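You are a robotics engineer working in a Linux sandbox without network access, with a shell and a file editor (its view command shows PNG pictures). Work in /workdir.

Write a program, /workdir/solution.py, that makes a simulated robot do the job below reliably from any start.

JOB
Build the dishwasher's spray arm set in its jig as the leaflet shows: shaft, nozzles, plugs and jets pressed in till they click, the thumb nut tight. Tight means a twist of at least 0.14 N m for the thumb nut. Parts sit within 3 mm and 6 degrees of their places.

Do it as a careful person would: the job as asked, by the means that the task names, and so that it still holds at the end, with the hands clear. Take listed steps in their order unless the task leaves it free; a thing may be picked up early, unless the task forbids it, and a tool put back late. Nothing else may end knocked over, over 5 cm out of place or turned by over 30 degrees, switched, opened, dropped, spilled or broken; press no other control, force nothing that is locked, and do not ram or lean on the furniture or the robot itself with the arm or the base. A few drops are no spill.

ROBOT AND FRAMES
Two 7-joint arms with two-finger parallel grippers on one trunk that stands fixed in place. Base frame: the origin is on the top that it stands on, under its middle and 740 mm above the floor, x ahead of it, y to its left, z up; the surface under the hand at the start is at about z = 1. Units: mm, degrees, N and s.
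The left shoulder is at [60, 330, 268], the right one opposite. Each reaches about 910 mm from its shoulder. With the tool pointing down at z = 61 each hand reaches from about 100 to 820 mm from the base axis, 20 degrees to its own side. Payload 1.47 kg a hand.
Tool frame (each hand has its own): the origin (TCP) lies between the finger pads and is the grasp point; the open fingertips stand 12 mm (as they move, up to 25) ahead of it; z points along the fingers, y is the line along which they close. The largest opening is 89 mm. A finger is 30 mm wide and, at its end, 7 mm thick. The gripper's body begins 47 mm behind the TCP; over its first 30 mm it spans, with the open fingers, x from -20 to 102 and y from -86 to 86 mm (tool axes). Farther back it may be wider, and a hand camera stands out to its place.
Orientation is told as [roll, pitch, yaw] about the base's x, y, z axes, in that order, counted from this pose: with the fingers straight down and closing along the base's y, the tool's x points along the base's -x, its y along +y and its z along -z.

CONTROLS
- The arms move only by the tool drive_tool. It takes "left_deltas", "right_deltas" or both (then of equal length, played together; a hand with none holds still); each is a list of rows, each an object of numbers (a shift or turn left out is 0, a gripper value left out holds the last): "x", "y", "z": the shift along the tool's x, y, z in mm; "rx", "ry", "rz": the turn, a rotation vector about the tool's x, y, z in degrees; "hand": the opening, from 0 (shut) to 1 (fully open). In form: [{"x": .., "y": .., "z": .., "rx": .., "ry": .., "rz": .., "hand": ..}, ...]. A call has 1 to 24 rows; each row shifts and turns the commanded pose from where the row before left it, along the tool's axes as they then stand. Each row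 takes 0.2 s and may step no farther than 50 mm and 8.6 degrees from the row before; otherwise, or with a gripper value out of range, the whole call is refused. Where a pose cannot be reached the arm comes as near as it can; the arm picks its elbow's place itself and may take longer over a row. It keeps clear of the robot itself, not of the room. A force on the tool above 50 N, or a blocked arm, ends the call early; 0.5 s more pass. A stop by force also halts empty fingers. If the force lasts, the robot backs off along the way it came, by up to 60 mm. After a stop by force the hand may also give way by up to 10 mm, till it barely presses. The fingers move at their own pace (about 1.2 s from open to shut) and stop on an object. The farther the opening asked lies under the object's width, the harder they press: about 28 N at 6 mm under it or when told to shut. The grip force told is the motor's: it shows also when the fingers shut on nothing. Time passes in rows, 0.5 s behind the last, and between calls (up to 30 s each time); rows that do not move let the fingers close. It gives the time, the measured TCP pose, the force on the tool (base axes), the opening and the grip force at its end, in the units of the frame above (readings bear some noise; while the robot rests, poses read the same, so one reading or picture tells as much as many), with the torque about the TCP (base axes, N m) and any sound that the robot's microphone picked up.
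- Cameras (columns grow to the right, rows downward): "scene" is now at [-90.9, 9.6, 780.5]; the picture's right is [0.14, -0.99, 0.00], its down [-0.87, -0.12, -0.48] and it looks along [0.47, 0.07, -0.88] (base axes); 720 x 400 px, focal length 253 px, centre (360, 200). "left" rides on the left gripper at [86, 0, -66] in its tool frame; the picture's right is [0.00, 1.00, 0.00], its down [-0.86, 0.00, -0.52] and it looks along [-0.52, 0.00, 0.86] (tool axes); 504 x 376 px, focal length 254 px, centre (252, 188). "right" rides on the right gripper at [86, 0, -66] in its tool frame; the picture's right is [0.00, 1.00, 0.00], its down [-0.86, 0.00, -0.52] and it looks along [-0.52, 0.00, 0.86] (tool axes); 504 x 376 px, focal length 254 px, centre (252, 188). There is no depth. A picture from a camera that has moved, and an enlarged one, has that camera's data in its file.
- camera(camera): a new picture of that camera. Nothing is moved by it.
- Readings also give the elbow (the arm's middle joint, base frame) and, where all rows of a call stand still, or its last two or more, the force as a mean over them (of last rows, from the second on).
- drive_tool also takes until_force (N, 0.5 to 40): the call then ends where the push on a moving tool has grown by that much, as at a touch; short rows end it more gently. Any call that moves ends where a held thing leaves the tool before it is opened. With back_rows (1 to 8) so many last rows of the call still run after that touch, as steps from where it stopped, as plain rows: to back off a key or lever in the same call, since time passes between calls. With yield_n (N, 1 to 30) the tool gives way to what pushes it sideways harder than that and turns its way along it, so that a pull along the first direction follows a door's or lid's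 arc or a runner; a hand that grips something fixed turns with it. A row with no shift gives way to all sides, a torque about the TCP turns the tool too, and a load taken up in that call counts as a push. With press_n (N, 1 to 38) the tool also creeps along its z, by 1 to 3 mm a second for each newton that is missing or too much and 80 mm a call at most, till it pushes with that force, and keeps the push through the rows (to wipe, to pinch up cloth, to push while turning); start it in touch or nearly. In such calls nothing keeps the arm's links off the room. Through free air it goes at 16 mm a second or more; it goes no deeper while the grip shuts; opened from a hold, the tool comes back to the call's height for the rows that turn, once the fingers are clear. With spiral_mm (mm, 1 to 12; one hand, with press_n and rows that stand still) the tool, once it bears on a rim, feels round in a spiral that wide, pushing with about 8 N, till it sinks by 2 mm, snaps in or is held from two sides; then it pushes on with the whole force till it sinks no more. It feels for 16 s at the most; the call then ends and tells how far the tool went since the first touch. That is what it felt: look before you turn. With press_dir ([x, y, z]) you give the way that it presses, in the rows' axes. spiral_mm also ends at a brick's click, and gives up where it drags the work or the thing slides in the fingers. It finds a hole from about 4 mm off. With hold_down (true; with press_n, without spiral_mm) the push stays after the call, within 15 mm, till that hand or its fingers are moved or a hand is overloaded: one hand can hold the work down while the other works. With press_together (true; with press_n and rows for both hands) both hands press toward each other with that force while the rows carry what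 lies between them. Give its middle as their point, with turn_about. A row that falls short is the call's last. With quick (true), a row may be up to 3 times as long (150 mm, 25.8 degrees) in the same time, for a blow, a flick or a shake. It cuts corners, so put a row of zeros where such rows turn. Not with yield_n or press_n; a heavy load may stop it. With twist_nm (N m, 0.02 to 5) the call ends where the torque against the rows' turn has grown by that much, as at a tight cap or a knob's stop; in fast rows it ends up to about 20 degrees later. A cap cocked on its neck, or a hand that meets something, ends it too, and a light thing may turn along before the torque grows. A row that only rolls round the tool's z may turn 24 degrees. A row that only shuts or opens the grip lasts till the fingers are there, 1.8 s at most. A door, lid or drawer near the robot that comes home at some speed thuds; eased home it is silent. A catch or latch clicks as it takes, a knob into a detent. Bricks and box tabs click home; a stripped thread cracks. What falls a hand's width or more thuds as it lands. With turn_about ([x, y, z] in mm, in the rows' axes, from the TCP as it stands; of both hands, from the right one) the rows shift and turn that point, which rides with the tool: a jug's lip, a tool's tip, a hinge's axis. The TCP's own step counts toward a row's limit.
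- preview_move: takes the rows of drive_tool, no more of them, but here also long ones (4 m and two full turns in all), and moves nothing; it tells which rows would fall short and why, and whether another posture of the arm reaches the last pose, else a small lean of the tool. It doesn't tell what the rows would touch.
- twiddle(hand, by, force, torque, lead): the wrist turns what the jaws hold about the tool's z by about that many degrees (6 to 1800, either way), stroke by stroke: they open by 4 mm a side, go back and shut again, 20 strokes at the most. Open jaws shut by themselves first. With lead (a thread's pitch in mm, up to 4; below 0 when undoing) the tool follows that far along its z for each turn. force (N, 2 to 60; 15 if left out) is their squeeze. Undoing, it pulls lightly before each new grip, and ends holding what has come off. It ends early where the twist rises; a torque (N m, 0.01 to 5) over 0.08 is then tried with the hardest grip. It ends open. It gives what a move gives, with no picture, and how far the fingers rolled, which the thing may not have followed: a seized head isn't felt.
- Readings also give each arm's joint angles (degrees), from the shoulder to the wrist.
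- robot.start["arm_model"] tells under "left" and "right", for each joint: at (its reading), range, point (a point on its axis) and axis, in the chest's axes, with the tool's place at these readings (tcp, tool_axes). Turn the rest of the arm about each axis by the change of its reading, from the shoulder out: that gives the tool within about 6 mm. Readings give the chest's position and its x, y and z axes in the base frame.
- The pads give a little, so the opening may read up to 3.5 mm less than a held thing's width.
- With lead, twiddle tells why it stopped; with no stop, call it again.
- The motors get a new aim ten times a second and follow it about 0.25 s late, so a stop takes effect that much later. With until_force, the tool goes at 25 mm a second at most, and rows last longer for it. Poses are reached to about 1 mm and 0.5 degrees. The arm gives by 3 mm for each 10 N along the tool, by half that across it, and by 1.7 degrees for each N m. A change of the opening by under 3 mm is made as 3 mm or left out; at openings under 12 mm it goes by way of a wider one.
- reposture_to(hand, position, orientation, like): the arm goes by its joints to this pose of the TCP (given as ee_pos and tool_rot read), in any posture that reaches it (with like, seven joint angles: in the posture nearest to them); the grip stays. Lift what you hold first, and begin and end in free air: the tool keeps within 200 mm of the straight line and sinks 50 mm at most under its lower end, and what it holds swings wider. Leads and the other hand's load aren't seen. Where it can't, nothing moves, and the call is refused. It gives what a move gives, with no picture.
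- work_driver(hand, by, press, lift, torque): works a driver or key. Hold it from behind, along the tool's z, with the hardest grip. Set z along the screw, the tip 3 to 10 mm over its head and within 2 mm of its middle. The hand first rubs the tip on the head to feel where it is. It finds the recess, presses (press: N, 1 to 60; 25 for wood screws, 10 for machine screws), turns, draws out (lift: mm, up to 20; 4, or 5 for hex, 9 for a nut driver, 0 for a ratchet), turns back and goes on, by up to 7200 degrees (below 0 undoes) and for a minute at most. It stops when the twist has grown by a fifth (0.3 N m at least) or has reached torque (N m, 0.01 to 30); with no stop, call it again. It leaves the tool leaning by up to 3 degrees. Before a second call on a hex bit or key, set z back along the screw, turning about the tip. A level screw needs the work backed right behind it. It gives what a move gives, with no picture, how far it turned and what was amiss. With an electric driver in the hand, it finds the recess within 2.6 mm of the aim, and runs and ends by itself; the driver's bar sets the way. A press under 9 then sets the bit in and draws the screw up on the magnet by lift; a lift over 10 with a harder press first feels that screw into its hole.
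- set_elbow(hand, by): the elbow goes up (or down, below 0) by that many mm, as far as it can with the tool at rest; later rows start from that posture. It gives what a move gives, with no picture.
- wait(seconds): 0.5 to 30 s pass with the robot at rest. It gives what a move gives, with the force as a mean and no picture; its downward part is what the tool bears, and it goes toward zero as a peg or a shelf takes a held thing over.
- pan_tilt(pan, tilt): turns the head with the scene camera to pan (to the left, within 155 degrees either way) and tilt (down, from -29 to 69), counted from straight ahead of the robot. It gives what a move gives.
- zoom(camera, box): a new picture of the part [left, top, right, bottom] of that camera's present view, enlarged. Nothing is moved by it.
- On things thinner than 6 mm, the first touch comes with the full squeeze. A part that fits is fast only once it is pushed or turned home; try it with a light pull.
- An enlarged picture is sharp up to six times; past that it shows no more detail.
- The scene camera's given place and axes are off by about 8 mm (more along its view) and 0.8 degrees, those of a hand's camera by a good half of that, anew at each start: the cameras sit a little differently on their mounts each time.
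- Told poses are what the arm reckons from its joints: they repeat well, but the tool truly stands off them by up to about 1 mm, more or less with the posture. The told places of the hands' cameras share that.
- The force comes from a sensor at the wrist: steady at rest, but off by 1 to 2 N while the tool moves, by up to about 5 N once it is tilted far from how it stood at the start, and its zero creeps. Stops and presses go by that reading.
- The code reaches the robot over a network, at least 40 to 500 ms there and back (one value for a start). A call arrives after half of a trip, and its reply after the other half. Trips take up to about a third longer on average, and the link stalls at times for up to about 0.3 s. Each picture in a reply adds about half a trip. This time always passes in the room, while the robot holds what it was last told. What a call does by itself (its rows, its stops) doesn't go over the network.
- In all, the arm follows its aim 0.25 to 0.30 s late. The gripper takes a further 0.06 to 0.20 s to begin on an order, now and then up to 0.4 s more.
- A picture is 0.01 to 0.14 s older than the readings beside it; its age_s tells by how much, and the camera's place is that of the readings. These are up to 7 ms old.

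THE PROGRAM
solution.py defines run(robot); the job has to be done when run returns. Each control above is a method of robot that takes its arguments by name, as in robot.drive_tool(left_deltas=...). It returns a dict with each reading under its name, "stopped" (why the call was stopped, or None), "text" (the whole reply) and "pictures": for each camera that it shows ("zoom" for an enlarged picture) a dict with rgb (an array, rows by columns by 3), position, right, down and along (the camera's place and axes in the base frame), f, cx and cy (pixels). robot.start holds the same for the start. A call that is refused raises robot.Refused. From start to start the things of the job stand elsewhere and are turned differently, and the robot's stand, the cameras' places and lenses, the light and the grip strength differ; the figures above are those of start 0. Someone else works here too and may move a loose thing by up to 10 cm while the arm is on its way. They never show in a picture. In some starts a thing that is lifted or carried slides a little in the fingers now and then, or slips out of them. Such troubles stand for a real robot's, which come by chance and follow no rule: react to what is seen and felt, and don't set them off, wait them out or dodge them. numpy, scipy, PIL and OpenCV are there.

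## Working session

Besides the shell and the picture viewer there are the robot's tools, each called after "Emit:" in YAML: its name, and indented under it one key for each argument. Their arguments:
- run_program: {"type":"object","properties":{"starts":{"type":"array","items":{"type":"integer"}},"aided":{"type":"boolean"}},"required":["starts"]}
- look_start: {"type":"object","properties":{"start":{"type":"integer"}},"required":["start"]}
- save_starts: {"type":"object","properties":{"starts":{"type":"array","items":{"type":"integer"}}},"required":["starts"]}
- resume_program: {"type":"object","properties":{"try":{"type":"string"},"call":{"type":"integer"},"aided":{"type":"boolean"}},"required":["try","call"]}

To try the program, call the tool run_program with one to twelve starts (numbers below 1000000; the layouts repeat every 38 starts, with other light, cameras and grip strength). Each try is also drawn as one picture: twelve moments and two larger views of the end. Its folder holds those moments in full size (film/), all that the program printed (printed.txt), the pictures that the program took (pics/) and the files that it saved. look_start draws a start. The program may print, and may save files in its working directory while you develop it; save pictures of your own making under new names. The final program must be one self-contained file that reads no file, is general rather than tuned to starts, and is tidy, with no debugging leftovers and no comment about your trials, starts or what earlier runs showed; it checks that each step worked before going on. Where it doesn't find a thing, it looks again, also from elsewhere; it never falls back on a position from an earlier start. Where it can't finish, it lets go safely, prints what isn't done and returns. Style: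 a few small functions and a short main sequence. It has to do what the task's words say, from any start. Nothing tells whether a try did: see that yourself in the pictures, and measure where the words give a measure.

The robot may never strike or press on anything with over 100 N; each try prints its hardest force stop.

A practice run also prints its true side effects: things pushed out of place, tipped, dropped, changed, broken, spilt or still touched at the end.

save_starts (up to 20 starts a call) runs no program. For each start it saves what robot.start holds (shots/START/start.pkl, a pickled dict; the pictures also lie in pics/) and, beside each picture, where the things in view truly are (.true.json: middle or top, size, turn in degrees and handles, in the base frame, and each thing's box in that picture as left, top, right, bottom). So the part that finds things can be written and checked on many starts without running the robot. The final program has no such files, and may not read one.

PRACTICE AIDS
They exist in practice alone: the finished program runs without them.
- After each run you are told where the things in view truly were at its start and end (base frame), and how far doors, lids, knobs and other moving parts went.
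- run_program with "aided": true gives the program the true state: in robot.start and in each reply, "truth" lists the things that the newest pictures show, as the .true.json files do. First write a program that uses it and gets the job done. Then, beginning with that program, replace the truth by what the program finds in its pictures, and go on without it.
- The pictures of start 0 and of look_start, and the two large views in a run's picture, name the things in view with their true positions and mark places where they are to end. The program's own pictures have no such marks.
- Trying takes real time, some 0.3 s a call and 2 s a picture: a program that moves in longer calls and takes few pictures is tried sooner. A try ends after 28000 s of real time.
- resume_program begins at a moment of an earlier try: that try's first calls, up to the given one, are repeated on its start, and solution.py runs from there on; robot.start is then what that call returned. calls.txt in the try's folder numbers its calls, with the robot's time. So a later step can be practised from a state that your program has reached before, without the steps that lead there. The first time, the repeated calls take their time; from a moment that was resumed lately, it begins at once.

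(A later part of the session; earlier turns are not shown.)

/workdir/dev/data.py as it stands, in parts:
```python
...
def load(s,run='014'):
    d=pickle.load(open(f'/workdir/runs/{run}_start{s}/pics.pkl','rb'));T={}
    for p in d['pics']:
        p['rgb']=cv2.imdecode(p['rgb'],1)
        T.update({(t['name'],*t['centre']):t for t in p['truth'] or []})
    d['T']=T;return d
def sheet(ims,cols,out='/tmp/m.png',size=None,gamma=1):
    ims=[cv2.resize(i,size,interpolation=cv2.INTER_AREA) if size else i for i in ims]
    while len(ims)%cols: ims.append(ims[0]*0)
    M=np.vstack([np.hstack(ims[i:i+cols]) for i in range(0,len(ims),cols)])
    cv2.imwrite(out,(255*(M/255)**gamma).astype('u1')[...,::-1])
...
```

```bash
cd /workdir && cat src/e_vision.py; cat dev/survey1.py; cat dev/data.py dev/vis.py dev/fake.py dev/truth.py; cat /tmp/t7.py
```

```text
# ---------------------------------------------------------------- seeing

MOUNT = frame((86.4, 0, -66.4), z=90, x=-31.1)
WIDE = np.array([504, 376])


def sample(image, pixels):
    flat = pixels.reshape(-1, pixels.shape[-2], 2).astype(np.float32)
    return cv2.remap(image, flat, None, cv2.INTER_LINEAR).reshape(pixels.shape[:-1] + image.shape[2:])


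class Picture:
    """A hand camera's picture with the camera's pose."""

    def __init__(self, arm, data):
        told = frame(data['position'])
        told[:3, :3] = np.transpose([data['right'], data['down'], data['along']])
        self.tool, self.pose = told @ inverse(MOUNT), told @ arm.camera_error
        self.eye, self.to_camera = self.pose[:3, 3], inverse(self.pose)
        self.f, self.centre = data['f'], np.array([data['cx'], data['cy']]) - 0.5
        self.rgb = np.asarray(data['rgb'], np.float32)
        self.clear = np.ones(self.rgb.shape[:2], np.float32)
        balls = finger_balls(arm.width)
        for side, (a, b) in itertools.product((-1, 1), ((0, 9), (7, 12))):
            corners = balls[a:b, None, :3] + balls[a:b, None, 3:] * list(itertools.product((-1, 1), repeat=3))
            self.cover(self.clear, moved(self.tool, corners.reshape(-1, 3) * (1, side, 1)))
        self.slopes, self.grain = slopes(self.rgb, 1.0 if self.f > 400 else 0.6)

    def project(self, points):
        local = moved(self.to_camera, points)
        return local[..., :2] / np.maximum(local[..., 2:], 5) * self.f + self.centre

    def scale(self, points):
        """Pixels to a millimetre at these points."""
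        return self.f / np.maximum(moved(self.to_camera, points)[..., 2], 5)

    def ground(self, pixels, z):
        """The points at height z that the pixels show."""
        flat = (pixels - self.centre) / self.f
        rays = flat @ self.pose[:3, :2].T + self.pose[:3, 2]
        return self.eye + rays * (z - self.eye[2]) / np.minimum(rays[..., 2:], -1e-3)

    def cover(self, mask, points):
        cv2.fillConvexPoly(mask, cv2.convexHull(self.project(points).round().astype(np.int32)), 0)

    def outline(self, shape, pose):
        """A posed shape's edges in view: their own points, their pixels and the normals there."""
        edges = shape.seen_from(moved(inverse(pose), self.eye))
        pixels = self.project(moved(pose, edges[:, :3]))
        along = self.project(moved(pose, edges[:, :3] + 0.1 * edges[:, 3:])) - pixels
        keep = np.unique((pixels / self.scale(moved(pose, shape.middle))).round(), axis=0, return_index=True)[1]
        return edges[keep, :3], pixels[keep], (along[:, ::-1] * (1, -1) / (length(along)[:, None] + 1e-9))[keep]

    def edges_near(self, shape, pose, reach):
        """For each point of the outline in the clear, the likeliest edge within `reach` mm and its strength."""
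        points, pixels, normals = self.outline(shape, pose)
        keep = sample(self.clear, pixels) > 0.99
        if not keep.any():
            return points[keep], pixels[keep], normals[keep], np.zeros(0)
        points, pixels, normals = points[keep], pixels[keep], normals[keep]
        stride = np.maximum(reach * self.scale(moved(pose, points)), 2.5)[:, None] * normals / 15
        steps = np.arange(-15, 16)[:, None]
        slope = sample(self.slopes, pixels + steps[..., None] * stride)
        across = (slope[..., :2] * doubled(normals)).sum(-1)
        strength, power = across / (slope[..., 2] + self.grain), np.sqrt(np.abs(across + slope[..., 2]))
        peak = (power > np.roll(power, 1, 0)) & (power >= np.roll(power, -1, 0)) & (np.abs(steps) < 15)
        merit = peak * np.maximum(strength, 0) * power ** 0.3 * np.exp(-(steps / 14) ** 2)
        found = pixels + steps[merit.argmax(0)] * stride
        low, top, high = np.sqrt(sample(self.slopes, found + np.array([-1, 0, 1])[:, None, None] * normals)[..., 2])
        found += np.clip((high - low) / np.maximum(2 * (2 * top - low - high), 1e-6), -0.5, 0.5)[:, None] * normals
        return points, found, normals, (strength * (merit > 0))[merit.argmax(0), np.arange(len(points))]


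def doubled(normals):
    """Directions with their angle doubled, so that opposite ones are alike."""
    return np.stack([normals[:, 0] ** 2 - normals[:, 1] ** 2, 2 * normals[:, 0] * normals[:, 1]], -1)


def slopes(rgb, blur):
    """Per pixel the gradient's doubled direction and its power, and the power that mere grain has."""
    smooth = cv2.GaussianBlur(rgb, (0, 0), blur)
    light = 32 * (cv2.GaussianBlur(rgb, (0, 0), 6 * blur) + 30)
    x, y = cv2.Scharr(smooth, -1, 1, 0) / light, cv2.Scharr(smooth, -1, 0, 1) / light
    xx, yy, xy = (x * x).sum(2), (y * y).sum(2), (x * y).sum(2)
    return np.dstack([xx - yy, 2 * xy, xx + yy]), 6 * np.percentile(xx + yy, 40) + 5e-5


def fit(shape, pose, pictures, slack, reach, axes=None):
    """Fits a shape to the edges in the pictures; gives its pose and the share of its outline that was found.

    `slack` tells how freely it may shift along and turn about `axes`: unless given, the base's at its middle.
    """
    axes = frame(moved(pose, shape.middle)) if axes is None else axes
    local, change = inverse(axes) @ pose, np.zeros(6)

    def posed(change):
        return axes @ nudge(change * slack) @ local

    def misses(change):
        pose = posed(change)
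        return np.concatenate([((picture.project(moved(pose, points)) - pixels) * normals).sum(1)
                               for picture, (points, pixels, normals, _) in zip(pictures, found)])

    for span in np.geomspace(reach, 0.5, 3 + int(reach) // 2):
        found = [picture.edges_near(shape, posed(change), span) for picture in pictures]
        strength = np.concatenate([each[3] for each in found])
        if len(strength) < 15:
            return pose, 0
        scale = np.concatenate([picture.scale(moved(pose, each[0])) for picture, each in zip(pictures, found)])
        jacobian = np.transpose([(misses(change + 0.01 * unit) - misses(change)) / 0.01 for unit in np.eye(6)])
        for tolerance in (span, span / 2, span / 3, span / 3):
            miss = misses(change)
            weighted = jacobian.T * strength / (1 + (miss / np.maximum(tolerance * scale, 0.5)) ** 2) / 4
            change -= np.linalg.solve(weighted @ jacobian + np.eye(6), weighted @ miss + change)
    return posed(change), np.mean(strength * np.exp(-(misses(change) / np.maximum(0.55 * scale, 1)) ** 2))


def match(picture, guesses, span):
    """Slides each guess (shape, pose, ...) by up to `span` mm over the table to where its edges agree best.

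    Gives (agreement, shape, pose, ...) for each, best first.
    """
    centre = np.median([moved(pose, shape.middle) for shape, pose, *_ in guesses], 0)
    cell, templates = max(0.6, 1 / picture.scale(centre), span / 250), []
    for shape, pose, *_ in guesses:
        _, pixels, normals = picture.outline(shape, pose)
        spots = picture.ground(pixels, centre[2])[:, :2]
        along = picture.ground(pixels + normals[:, ::-1] * (0.1, -0.1), centre[2])[:, :2] - spots
        cells = ((spots - centre[:2]) / cell).round().astype(int)
        keep = length(cells) * cell < shape.extent
        templates.append((cells[keep], -doubled(along / (length(along)[:, None] + 1e-9))[keep]))
    half, slide = max(np.abs(cells).max(initial=1) for cells, _ in templates), int(span / cell)
    steps = cell * np.arange(-half - slide, half + slide + 1)
    pixels = picture.project(centre + np.stack(np.meshgrid(steps, steps, 0), -1)[:, :, 0])
    rgb = cv2.GaussianBlur(picture.rgb, (0, 0), 0.4 * cell * picture.scale(centre))
    slope, grain = slopes(sample(rgb, pixels), 0.7)
    clear = cv2.erode(sample(picture.clear, pixels), np.ones((5, 5)))
    field, results = slope[..., :2] * (clear / (slope[..., 2] + 3 * grain))[..., None], []
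    for (shape, pose, *rest), (cells, directions) in zip(guesses, templates):
        template = np.zeros((2 * half + 1, 2 * half + 1, 2), np.float32)
        np.add.at(template, tuple(cells.T[::-1] + half), directions / (len(cells) + 30))
        _, agreement, _, (x, y) = cv2.minMaxLoc(cv2.matchTemplate(field, template, cv2.TM_CCORR))
        results.append((agreement, shape, frame(((x - slide) * cell, (y - slide) * cell, 0)) @ pose, *rest))
    return sorted(results, key=lambda result: -result[0])


def calibrate(arm, shots):
    """Finds how the camera really sits on the hand, from the open fingers in several of its pictures."""
    arm.camera_error = np.eye(4)
    picture = Picture(arm, dict(shots[0], rgb=np.mean([shot['rgb'] for shot in shots], 0)))
    picture.clear[:] = 1
    pads, axes = finger_shape(arm.width), picture.tool @ frame((0, 0, fingertip(arm.width)))
    axes[:3, :3] = picture.pose[:3, :3]
    guesses = [(pads, frame(axes[:3, 2] * depth) @ picture.tool) for depth in range(-20, 21, 2)]
    fits = [fit(pads, guess[2], [picture], (9, 9, 9, 0, 0, 1.5), 2, axes) for guess in match(picture, guesses, 25)[:6]]
    seen, support = max(fits, key=lambda result: result[1])
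    arm.camera_error = picture.to_camera @ picture.tool @ inverse(seen) @ picture.pose
    return support


def coloured(rgb, colour):
    """Which pixels may be of this colour, in any light."""
    r, g, b = np.moveaxis(rgb, -1, 0) + 6
    green = (g > 1.2 * r) & (g > b)
    return {'any': r > 0, 'green': green,
            'blue': (b > 1.35 * r) & (b > 1.15 * g),
            'brass': (r > 1.5 * b) & (g > 1.3 * b) & (r > 0.95 * g),
            'red': (r > 1.5 * g) & (r > 1.5 * b) & (g < 1.3 * b),
            'black': (r + g + b < 240) & (np.ptp(rgb, axis=-1) < 16),
            'white': (r + g + b > 200) & (np.ptp(rgb, axis=-1) < 0.3 * g)}[colour]


def colour_share(picture, kind, pose):
    """How much of a posed part has the colour of its kind."""
    pixels = picture.outline(kind.shape, pose)[1]
    return coloured(sample(picture.rgb, 0.8 * pixels + 0.2 * pixels.mean(0)), kind.colour).mean()


def resting(kind, foot):
    """The poses in which a part can come to rest over a point."""
    radius, z = (kind.shape.side - kind.shape.middle[1:]).T
    if kind is SHAFT:
        radius, z = np.array([15, 15]), np.array([-15, 5])
    for tilt in kind.rests:
        height = max(radius * np.sin(np.radians(tilt)) - z * np.cos(np.radians(tilt)))
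        turns = range(0, 360, 12) if tilt % 180 else [0]
        for turn in range(0, 360 if tilt else 90, 5) if kind is SHAFT else turns:
            yield raised(frame(foot, z=turn, y=tilt), height) @ frame(np.negative(kind.shape.middle))


def identify(pictures, foot, kinds, span=14):
    """The part that the last close picture shows within `span` mm of a point: its support, kind and pose.

    Earlier pictures of it help to tell which way it lies.
    """
    *earlier, picture = pictures
    near = sample(picture.rgb, picture.project(foot + (0, 0, 10) + np.mgrid[-span:span, -span:span, :1].T[0]))
    results = [(0, 0, None, None)]
    for kind in kinds:
        if coloured(near, kind.colour).sum() < 30:
            continue
        guesses = match(picture, [(kind.shape, pose) for pose in resting(kind, foot)], span)
        tried = []
        for agreement, shape, pose in guesses:
            tried.append(round(pose[2, 2], 2))
            if (agreement > max(0.12, 0.6 * guesses[0][0]) and (len(tried) < 5 or tried.count(tried[-1]) == 1)
                    and colour_share(picture, kind, pose) > 0.35):
                pose, support = fit(shape, pose, [picture], (3, 3, 0, 1, 1, 8), 1.5)
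                support *= 0.8 if abs(pose[2, 2]) < 0.9 and kind not in (NOZZLE, JET, PLUG) else 1
                total = support + sum(fit(shape, pose, [other], (1, 1, 0, 0, 0, 2), 2.5)[1] for other in earlier)
                results.append((total, support, kind, pose))
    return max(results, key=lambda result: result[0])[1:]


def blobs(picture, free):
    """Points over the table where something small stands out among the `free` pixels, the plainest first."""
    background = cv2.medianBlur(picture.rgb.astype(np.uint8), 45)
    contrast = np.minimum(length(np.log((picture.rgb + 30) / (background + 30.0))), 0.8)
    contrast = cv2.GaussianBlur(contrast * free * ~coloured(picture.rgb, 'green'), (0, 0), 3.5)
    peaks = (contrast == ndimage.maximum_filter(contrast, 11)) & (contrast > 0.14) & (free > 0)
    rows, columns = np.nonzero(peaks[6:-6, 6:-6])
    order = np.argsort(-contrast[rows + 6, columns + 6])
    return picture.ground(np.transpose([columns, rows])[order] + 6, 13)


import pickle,time
np.set_printoptions(suppress=True,precision=1,linewidth=200)
MOUNT=np.array([[0,-.8564,-.5163,86.4],[1,0,0,0],[0,-.5163,.8564,-66.4],[0,0,0,1]])
def views(point,dist,slants,yaws=range(0,360,30),ycost=0):
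    return [Option([frame(point,z=y,y=s-31,x=180)@frame(-moved(MOUNT,(0,0,dist)))],0.7*i+ycost*abs(np.sin(np.radians(y)))) for i,s in enumerate(slants) for y in yaws]
def run(robot):
    t0=time.time();W={'jig':None};I=np.eye(4);pics=[]
    def blocks():
        b=[block(I,(-2000,-2000,-100),(2000,2000,-8)),block(I,(-110,-50,0),(70,50,105)),block(frame(y=-7),(-35,-25,0),(25,25,800),10)]
        J=W['jig']
        if J is None:
            return b+[block(I,(-2000,W['wall'],0),(2000,2000,2000)),block(I,(720,-2000,0),(2000,2000,2000)),block(I,(150,-2000,0),(2000,2000,140)),block(I,(580,-2000,0),(2000,2000,270))]
        return b+[block(J,(-2000,585,0),(2000,2000,2000)),block(J,(375,-2000,0),(2000,2000,2000)),block(J,(-30,-220,0),(30,220,110)),block(J@frame((170,0,0),y=25),(0,-250,0),(200,250,300)),block(J,(-200,-2000,0),(400,-468,60)),block(J,(-200,-2000,0),(400,-700,130)),block(J,(170,-2000,0),(400,-750,270)),block(I,(-2000,-2000,-100),(2000,2000,35))]+W.get('extra',[])
    m=Mover(robot,blocks);L,R=m.arms
    c,r,_=L.balls(L.q[None],L.width);W['wall']=max(500,(c[0,:,1]+r).max()+10)
    oc=m.call
    def call(n,**k):
        t=time.time();q0=[a.q for a in m.arms];r=oc(n,**k)
        if r['stopped']:
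            i=k['hand']=='right';print(r['time_s'],round(time.time()-t,1),k['hand'],np.array(k['position']),'dq',np.degrees(np.abs(m.arms[i].q-q0[i]).max()).round(),'err',np.degrees(m.arms[i].q)-k['like'],r['stopped'])
        return r
    m.call=call
    def pic(a,tag,box=None):
        t=time.time()
        r=robot.camera(camera=a.name) if box is None else robot.zoom(camera=a.name,box=box)
        p=dict(list(r['pictures'].values())[0],cam=a.name,tag=tag,truth=r.get('truth'),tool=a.pose,width=a.width,q=[x.q for x in m.arms]);pics.append(dict(p,rgb=cv2.imencode('.png',p['rgb'])[1]));return p
    def look(P,d,sl,tag,arms=None,zoom=None,wide=True):
        try: o=m.begin(m.rank(views(P,d,sl,ycost=0 if zoom else 1.5),OPEN,arms))
        except Failed as e: print('FAIL',tag,P,e);return
        if zoom: pic(o.arm,tag+('zoom',),[252-252/zoom,188-188/zoom,252+252/zoom,188+188/zoom])
        if wide: return pic(o.arm,tag)
    y0=np.clip((L.pose[1,3]+R.pose[1,3])/2,-70,330)
    p=look((370,y0,0),470,(0,15,30),'over',[R])
    u,v=np.meshgrid(np.arange(600),np.arange(200))
    P=np.stack([570-2*v,y0+600-2*u,np.full(u.shape,14)],-1)-p['position'];d=P@p['along']
    top=cv2.remap(p['rgb'],((P@p['right'])/d*p['f']+p['cx']-.5).astype('f4'),((P@p['down'])/d*p['f']+p['cy']-.5).astype('f4'),cv2.INTER_LINEAR)[...,0].astype('f4')
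    t=np.zeros((50,232),'f4');t[6:-6,6:-6]=1
    _,sc,_,(u,v)=cv2.minMaxLoc(cv2.matchTemplate(top,t,cv2.TM_CCOEFF_NORMED))
    J=W['jig']=frame((570-2*(v+24.5),y0+600-2*(u+115.5),0))
    for x,y in ((-170,-290),(100,-290),(100,0),(-170,0),(-170,320),(100,320)):
        look(moved(J,(x,y,0)),350,(0,15,30,45),'survey',[R] if y<0 else [L] if y>0 else None)
    T={}
    def gather():
        for p in pics: T.update({(t['name'],*t['centre']):t for t in p['truth']})
    gather();done=set()
    W['extra']=[block(frame(t['centre']),(-15,-15,-70),(15,15,70)) for t in T.values() if t['name']=='arm shaft']
    while True:
        gather();todo=[k for k in T if k not in done and k[0] in ('arm shaft','wash nozzle','thumb nut','rinse jet','bearing bush','flush plug','spacer sleeve','seal ring')]
        if not todo: break
        k=max(todo,key=lambda k:k[2]);done.add(k);P=np.array([k[1],k[2],10.])
        look(P,230,(48,31,-30),('obl',k),zoom=3.5)
        look(P,165,(31,10,-30),('hov',k),zoom=3,wide=False)
    pickle.dump(dict(pics=pics,jig=J),open('pics.pkl','wb'));print('real',round(time.time()-t0),len(done))
import pickle,glob,cv2,numpy as np,functools
STARTS=[1,2,3,5,7,8,9,13,15,16,18,33]
@functools.cache
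def load(s,run='014'):
    d=pickle.load(open(f'/workdir/runs/{run}_start{s}/pics.pkl','rb'));T={}
    for p in d['pics']:
        p['rgb']=cv2.imdecode(p['rgb'],1)
        T.update({(t['name'],*t['centre']):t for t in p['truth'] or []})
    d['T']=T;return d
def sheet(ims,cols,out='/tmp/m.png',size=None,gamma=1):
    ims=[cv2.resize(i,size,interpolation=cv2.INTER_AREA) if size else i for i in ims]
    while len(ims)%cols: ims.append(ims[0]*0)
    M=np.vstack([np.hstack(ims[i:i+cols]) for i in range(0,len(ims),cols)])
    cv2.imwrite(out,(255*(M/255)**gamma).astype('u1')[...,::-1])
def label(im,t,y=10):
    im=np.ascontiguousarray(im);cv2.putText(im,str(t),(2,y),0,.38,(255,255,0),1);return im
import sys,types,glob
sys.path.insert(0,'/workdir/dev')
from data import *
for f in sorted(glob.glob('/workdir/src/*.py')): exec(compile(open(f).read(),f,'exec'))
np.set_printoptions(suppress=True,precision=2,linewidth=200)
def P(p,err=np.eye(4)): return Picture(types.SimpleNamespace(camera_error=err,width=p['width'],load=np.zeros((0,4))),p)
def draw(pic,items,k=2,crop=None,gamma=.7):
    im=cv2.resize((255*(pic.rgb/255)**gamma).astype('u1'),None,fx=k,fy=k,interpolation=cv2.INTER_CUBIC)
    for it,col in zip(items,itertools.cycle([(255,0,0),(0,255,255),(255,255,0)])):
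        for u,v in pic.outline(*it)[1]:
            if abs(u)<2000 and abs(v)<2000: cv2.circle(im,(int(((u+.5)*k-.5)*16),int(((v+.5)*k-.5)*16)),10,col,-1,cv2.LINE_AA,4)
    if crop is not None:
        u,v=(pic.project(crop[0])+.5)*k;im=cv2.getRectSubPix(im,(crop[1],crop[1]),(float(round(u)),float(round(v))))
    return im
import pickle,sys,numpy as np
sys.path.insert(0,'/workdir')
import solution as S
class Fake:
    class Refused(Exception): pass
    def __init__(s,n): s.start=pickle.load(open(f'/workdir/shots/{n}/start.pkl','rb'));s.st=dict(s.start,stopped=None)
    def reposture_to(s,hand,position,orientation,like):
        s.st.update({hand+'_ee_pos':position,hand+'_tool_rot':orientation,hand+'_joint angles':like});return s.st
    def camera(s,camera): return dict(pictures={camera:s.start['pictures']['left']})
import os;os.chdir('/tmp');S.run(Fake(int(sys.argv[1])))
import json,glob,numpy as np
def things(s):
    out=[]
    for f in sorted(glob.glob(f'/workdir/shots/{s%38}/pics/*.true.json')):
        d=json.load(open(f))
        d=d if isinstance(d,list) else d.get('things',d)
        for t in d:
            if not any(o['name']==t['name'] and np.allclose(o['centre'],t['centre'],atol=3) for o in out): out.append(t)
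    return out
import sys,time;sys.path.insert(0,'dev')
from vis import *
C=pickle.load(open('dev/cal.pkl','rb'));acc={};OUT={}
def seek(kind,pics,at,span,yaws):
    best=[]
    for pic in pics:
        if sample(pic.clear,pic.project(moved(at,[(0,0,10),(0,60,10),(0,-60,10)]))).max()>.5:
            best+=match(pic,[(kind.shape,at@frame(z=y)) for y in yaws],span)[:1]
    best.sort(key=lambda r:-r[0])
    return max((fit(kind.shape,g[2],pics,(5,5,0,0,0,3),4)+(g[0],) for g in best[:3]),key=lambda r:r[1])
for s in STARTS:
    d=load(s);t0=time.time();pics=[P(p,C[s,p['cam']]) for p in d['pics'][:7]]
    J,sc,ag=seek(JIG,pics[:1],frame((350,d['jig'][1,3]+40,0)),250,np.arange(-12,12.1,1));o=f'{s} jig {J[:2,3].round()} {sc:.2f} {ag:.2f}'
    J,sc=fit(JIG.shape,J,pics,(5,5,0,0,0,3),4);R={JIG:J}
    for k,xy,span,Y in((WASH_ARM,(-130,0),160,np.arange(-30,31,1)),(RINSE_ARM,(110,0),100,np.arange(-20,21,1)),(NOZZLE_HOLDER,(10,320),70,np.arange(-40,41,2)),(JET_HOLDER,(10,-390),60,np.arange(-40,41,2)),(LEAFLET,(180,0),45,np.arange(-6,7,1))):
        T,sc,ag=seek(k,pics,J@frame((*xy,2*(k is not LEAFLET))),span,Y);R[k]=T
        t=[t for t in d['T'].values() if t['name']==k.name]
        o+=f' | {k.name[:4]} {sc:.2f} {ag:.2f} {(T[:2,3]-t[0]["centre"][:2]).round().astype(int) if t else ""}'
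    print(o,round(time.time()-t0));OUT[s]={k.name:T for k,T in R.items()}
    for k,T in R.items():
        if k is LEAFLET: continue
        for pic in pics:
            T1,sc=fit(k.shape,T,[pic],(5,5,0,0,0,3),3)
            if sc<.5: continue
            y,x=np.meshgrid(np.arange(-240,240,.25),np.arange(-48,48,.25) if k in(JIG,NOZZLE_HOLDER) else np.arange(-28,28,.25))
            px=pic.project(moved(T1,np.stack([x,y,0*x+(14 if k is JIG else k.shape.height)],-1)));w=sample(pic.clear,px)
            acc[k]=acc.get(k,0)+np.dstack([np.sqrt(sample(pic.slopes,px)[...,2])*w,w])
pickle.dump(OUT,open('dev/plates.pkl','wb'))
ims=[]
for k,a in acc.items():
    a=a[...,0]/(a[...,1]+.1);im=np.dstack([np.clip(a/np.percentile(a,99.7),0,1)*255]*3).astype('u1')
    for e in k.shape.edges: cv2.circle(im,(round((e[1]+240)*4),round(e[0]*4+len(im)/2)),1,(255,0,0),-1)
    ims.append(im[:len(im)//2+35])
sheet(ims,1)
```

```bash
cd /workdir && cat dev/base0.py dev/st0.py; ls runs/011_start0 runs/012_start0 runs/014_start1; cat > /tmp/v1.py <<'E'
import sys;sys.path.insert(0,'/workdir/dev')
from vis import *
d=load(2)
sheet([p['rgb'] for p in d['pics'][:9]],3,gamma=.8)
E
python3 /tmp/v1.py
```

```text
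import numpy as np, time, pickle
from PIL import Image
from scipy.spatial.transform import Rotation as Rot
np.set_printoptions(suppress=True,precision=2,linewidth=200)
R0=np.diag([-1.,1,-1])
def rotof(rpy): return Rot.from_euler('xyz',rpy,degrees=True).as_matrix()@R0
class B:
    def __init__(s,robot): s.r=robot; s.st=robot.start; s.pics=[]
    def call(s,name,**k):
        r=getattr(s.r,name)(**k)
        if 'left_ee_pos' in r: s.st=r
        return r
    def show(s,h,tag=''):
        st=s.st
        extra=[l for l in st['text'].split('\n') if not l.startswith(('left_','right_','chest','head pan','time_s','left joints','right joints'))]
        print(tag,st['time_s'],h[0],st[h+'_ee_pos'],st[h+'_tool_rot'],'F',st[h+'_force'],'w',st[h+'_grip_width'],st[h+'_grip_force'],[e[:230] for e in extra] or '')
    def go(s,h,p,rpy,w=None,step=45,**kw):
        st=s.st
        p0=np.array(st[h+'_ee_pos']);Ra=rotof(st[h+'_tool_rot']);Rb=rotof(rpy) if np.ndim(rpy)==1 else rpy
        rv=Rot.from_matrix(Ra.T@Rb).as_rotvec(degrees=True)
        d=np.array(p)-p0
        n=int(max(np.linalg.norm(d)/step,np.linalg.norm(rv)/8))+1
        rows=[];R=Ra
        for i in range(n):
            t=R.T@d/n
            rows.append(dict(x=t[0],y=t[1],z=t[2],rx=rv[0]/n,ry=rv[1]/n,rz=rv[2]/n))
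            if w is not None: rows[-1]['hand']=w/88.9
            R=R@Rot.from_rotvec(rv/n,degrees=True).as_matrix()
        for i in range(0,n,24):
            s.call('drive_tool',**{h+'_deltas':rows[i:i+24]},**kw)
        if kw or s.st['stopped'] or 'short' in s.st['text']: s.show(h,'go')
    def rep(s,h,p,rpy,like=None):
        k={} if like is None else dict(like=like)
        try: s.call('reposture_to',hand=h,position=list(map(float,p)),orientation=list(map(float,rpy)),**k)
        except s.r.Refused as e: print('REFUSED',e)
        if s.st['stopped']: s.show(h,'rep')
    def grip(s,h,w):
        s.call('drive_tool',**{h+'_deltas':[{'hand':w/88.9}]}); s.show(h,'grip')
    def wait(s,t=0.5): s.call('wait',seconds=t)
    def pic(s,cam,P=None,zoom=1,tag=''):
        if P is None: r=s.call('camera',camera=cam); p=r['pictures'][cam]
        else:
            if cam=='scene':
                c=s.r.start['pictures']['scene'] if not hasattr(s,'scene') else s.scene
                pos,Rc,f,W,H=c['position'],np.array([c['right'],c['down'],c['along']]),c['f'],720,400
            else:
                R=rotof(s.st[cam+'_tool_rot']);pos=np.array(s.st[cam+'_ee_pos'])+R@[86.4,0,-66.4]
                Rc=np.array([[0,1,0],[-.8564,0,-.5163],[-.5163,0,.8564]])@R.T;f,W,H=254.3,504,376
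            q=Rc@(np.array(P)-pos);u,v=q[0]/q[2]*f+W/2,q[1]/q[2]*f+H/2
            w,h=W/zoom/2,H/zoom/2
            u=np.clip(u,w,W-w);v=np.clip(v,h,H-h)
            r=s.call('zoom',camera=cam,box=[float(u-w),float(v-h),float(u+w),float(v+h)]);p=r['pictures']['zoom']
        p=dict(p,cam=cam,tag=tag,truth=r.get('truth'),st={k:v for k,v in s.st.items() if k not in('pictures','arm_model')})
        s.pics.append(p); return p
    def save(s): pickle.dump(s.pics,open('pics.pkl','wb'))
ST0=b'\x80\x04\x95[\x07\x00\x00\x00\x00\x00\x00}\x94(\x8c\tarm_model\x94}\x94(\x8c\x04left\x94}\x94(\x8c\x02at\x94]\x94(G@P\x05\xc2\x8f\\(\xf6G\xc0E~\xb8Q\xeb\x85\x1fG\xc0B\x05\x1e\xb8Q\xeb\x85G@_\x9333333G\xc07\xae\x14z\xe1G\xaeG@V\xa7\xae\x14z\xe1HG\xc0b\x06fffffe\x8c\x05range\x94]\x94(]\x94(G\xc0e\xe0\x00\x00\x00\x00\x00G@e\xe0\x00\x00\x00\x00\x00e]\x94(G\xc0]\x00\x00\x00\x00\x00\x00G@]\x80\x00\x00\x00\x00\x00e]\x94(G\xc0e\xe0\x00\x00\x00\x00\x00G@e\xe0\x00\x00\x00\x00\x00e]\x94(G\xc0\x08\x00\x00\x00\x00\x00\x00G@f\xa0\x00\x00\x00\x00\x00e]\x94(G\xc0e\xe0\x00\x00\x00\x00\x00G@e\xe0\x00\x00\x00\x00\x00e]\x94(G\xc0W\xc0\x00\x00\x00\x00\x00G@f@\x00\x00\x00\x00\x00e]\x94(G\xc0e\xe0\x00\x00\x00\x00\x00G@e\xe0\x00\x00\x00\x00\x00ee\x8c\x05point\x94]\x94(]\x94(G@N\x00\x00\x00\x00\x00\x00G@t\xa0\x00\x00\x00\x00\x00G\x00\x00\x00\x00\x00\x00\x00\x00e]\x94(G@N\x00\x00\x00\x00\x00\x00G@t\xa0\x00\x00\x00\x00\x00G\x00\x00\x00\x00\x00\x00\x00\x00e]\x94(G\xc0;L\xcc\xcc\xcc\xcc\xcdG@\x7f\xdb33333G@j\xc9\x99\x99\x99\x99\x9ae]\x94(G@,\x00\x00\x00\x00\x00\x00G@~\xf4\xcc\xcc\xcc\xcc\xcdG@ni\x99\x99\x99\x99\x9ae]\x94(G@sVfffffG@t\x0b33333G@s\xe333333e]\x94(G@sVfffffG@t\x0b33333G@s\xe333333e]\x94(G@w1\x99\x99\x99\x99\x9aG@qD\xcc\xcc\xcc\xcc\xcdG@k\xa6fffffee\x8c\x04axis\x94]\x94(]\x94(G\x00\x00\x00\x00\x00\x00\x00\x00G\x00\x00\x00\x00\x00\x00\x00\x00G\xbf\xf0\x00\x00\x00\x00\x00\x00e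]\x94(G?\xec\xc8\xb49X\x10bG?\xdb\xf7\xce\xd9\x16\x87+G\x00\x00\x00\x00\x00\x00\x00\x00e]\x94(G?\xd3\x12n\x97\x8dO\xdfG\xbf\xe3\xa0\xf9\tk\xb9\x8cG\xbf\xe7g\xa0\xf9\tk\xbae]\x94(G?\xe1A\xf2\x12\xd7s\x19G?\xe7\xb1[W>\xab6G\xbf\xd9\xadB\xc3\xc9\xee\xcce]\x94(G\xbf\xe9\xf5Y\xb3\xd0|\x85G?\xe2\xb5\x0b\x0f\'\xbb0G\xbf\x87X\xe2\x19e+\xd4e]\x94(G?\xe2\xb5\xdc\xc6?\x14\x12G?\xe9\xf6+j\xe7\xd5gG?:6\xe2\xeb\x1cC-e]\x94(G\xbfF\xf0\x06\x8d\xb8\xba\xc7G\x00\x00\x00\x00\x00\x00\x00\x00G?\xf0\x00\x00\x00\x00\x00\x00ee\x8c\x06slides\x94]\x94(\x89\x89\x89\x89\x89\x89\x89e\x8c\x03tcp\x94]\x94(G@w333333G@qD\xcc\xcc\xcc\xcc\xcdG@Q\xd9\x99\x99\x99\x99\x9ae\x8c\ttool_axes\x94]\x94(]\x94(G\xbf\xf0\x00\x00\x00\x00\x00\x00G\xbf3\xa9*0U2aG\xbfF\xf0\x06\x8d\xb8\xba\xc7e]\x94(G\xbf3\xa9*0U2aG?\xf0\x00\x00\x00\x00\x00\x00G\x00\x00\x00\x00\x00\x00\x00\x00e]\x94(G?F\xf0\x06\x8d\xb8\xba\xc7G\x00\x00\x00\x00\x00\x00\x00\x00G\xbf\xf0\x00\x00\x00\x00\x00\x00eeu\x8c\x05right\x94}\x94(h\x05]\x94(G@,\xc7\xae\x14z\xe1HG@&\xe1G\xae\x14z\xe1G@7\x82\x8f\\(\xf5\xc3G@V\x91\xeb\x85\x1e\xb8RG\xc0\x12z\xe1G\xae\x14{G@S\xd0\x00\x00\x00\x00\x00G\xc0a\xb5\xc2\x8f\\(\xf6eh\x07]\x94(]\x94(G\xc0e\xe0\x00\x00\x00\x00\x00G@e\xe0\x00\x00\x00\x00\x00e]\x94(G\xc0]\x00\x00\x00\x00\x00\x00G@]\x80\x00\x00\x00\x00\x00e]\x94(G\xc0e\xe0\x00\x00\x00\x00\x00G@e\xe0\x00\x00\x00\x00\x00e]\x94(G\xc0\x08\x00\x00\x00\x00\x00\x00G@f\xa0\x00\x00\x00\x00\x00e]\x94(G\xc0e\xe0\x00\x00\x00\x00\x00G@e\xe0\x00\x00\x00\x00\x00e]\x94(G\xc0W\xc0\x00\x00\x00\x00\x00G@f@\x00\x00\x00\x00\x00e]\x94(G\xc0e\xe0\x00\x00\x00\x00\x00G@e\xe0\x00\x00\x00\x00\x00eeh\x10]\x94(]\x94(G@N\x00\x00\x00\x00\x00\x00G\xc0t\xa0\x00\x00\x00\x00\x00G\x00\x00\x00\x00\x00\x00\x00\x00e]\x94(G@N\x00\x00\x00\x00\x00\x00G\xc0t\xa0\x00\x00\x00\x00\x00G\x00\x00\x00\x00\x00\x00\x00\x00e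]\x94(G@]\x1333333G\xc0s\xb9\x99\x99\x99\x99\x9aG@q\xf333333e]\x94(G@c\x99\x99\x99\x99\x99\x9aG\xc0q\xb8\x00\x00\x00\x00\x00G@q[33333e]\x94(G@{<\xcc\xcc\xcc\xcc\xcdG\xc0Q\xac\xcc\xcc\xcc\xcc\xcdG@r\x1b33333e]\x94(G@{<\xcc\xcc\xcc\xcc\xcdG\xc0Q\xac\xcc\xcc\xcc\xcc\xcdG@r\x1b33333e]\x94(G@~\xf8\x00\x00\x00\x00\x00G\xc07\x99\x99\x99\x99\x99\x9aG@h\x16fffffeeh\x19]\x94(]\x94(G\x00\x00\x00\x00\x00\x00\x00\x00G\x00\x00\x00\x00\x00\x00\x00\x00G?\xf0\x00\x00\x00\x00\x00\x00e]\x94(G\xbf\xcf\xce\xd9\x16\x87+\x02G?\xee\xfe\xc5m\\\xfa\xadG\x00\x00\x00\x00\x00\x00\x00\x00e]\x94(G?\xc8\x96\xbb\x98\xc7\xe2\x82G?\xa9=\xd9\x7fb\xb6\xaeG?\xef\\\xfa\xac\xd9\xe8>e]\x94(G\xbf\xe3iDg8\x1d~G?\xe9P\xb0\xf2{\xb2\xffG?\xb4?\xe5\xc9\x1d\x14\xe4e]\x94(G?\xe8\xa7\xef\x9d\xb2-\x0eG?\xe3\x81\x06$\xdd/\x1bG\xbf\xc7\xdf;dZ\x1c\xace]\x94(G\xbf\xe3\xdaQ\x19\xce\x07_G?\xe9\x18\xfcPH\x16\xf0G\x00\x00\x00\x00\x00\x00\x00\x00e]\x94(G\x00\x00\x00\x00\x00\x00\x00\x00G\x00\x00\x00\x00\x00\x00\x00\x00G\xbf\xf0\x00\x00\x00\x00\x00\x00eeh"]\x94(\x89\x89\x89\x89\x89\x89\x89eh$]\x94(G@~\xf8\x00\x00\x00\x00\x00G\xc07\x99\x99\x99\x99\x99\x9aG@Es33333eh&]\x94(]\x94(G\xbf\xf0\x00\x00\x00\x00\x00\x00G\xbf@bM\xd2\xf1\xa9\xfcG\x00\x00\x00\x00\x00\x00\x00\x00e]\x94(G\xbf@bM\xd2\xf1\xa9\xfcG?\xf0\x00\x00\x00\x00\x00\x00G\x00\x00\x00\x00\x00\x00\x00\x00e]\x94(G\x00\x00\x00\x00\x00\x00\x00\x00G\x00\x00\x00\x00\x00\x00\x00\x00G\xbf\xf0\x00\x00\x00\x00\x00\x00eeuu\x8c\nchest axes\x94]\x94(]\x94(G?\xf0\x00\x00\x00\x00\x00\x00G?:6\xe2\xeb\x1cC-G\x00\x00\x00\x00\x00\x00\x00\x00e]\x94(G\xbf:6\xe2\xeb\x1cC-G?\xf0\x00\x00\x00\x00\x00\x00G\x00\x00\x00\x00\x00\x00\x00\x00e]\x94(G\x00\x00\x00\x00\x00\x00\x00\x00G\x00\x00\x00\x00\x00\x00\x00\x00G?\xf0\x00\x00\x00\x00\x00\x00ee\x8c\x0echest position\x94]\x94(G\x00\x00\x00\x00\x00\x00\x00\x00G\x00\x00\x00\x00\x00\x00\x00\x00G@p\xbefffffeu.'
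runs/011_start0:
calls.txt
film
film.png
pics
pics.pkl
printed.txt
solution.py

runs/012_start0:
calls.txt
film
film.png
pics
pics.pkl
printed.txt
solution.py

runs/014_start1:
calls.txt
film
film.png
pics
pics.pkl
printed.txt
solution.py
```

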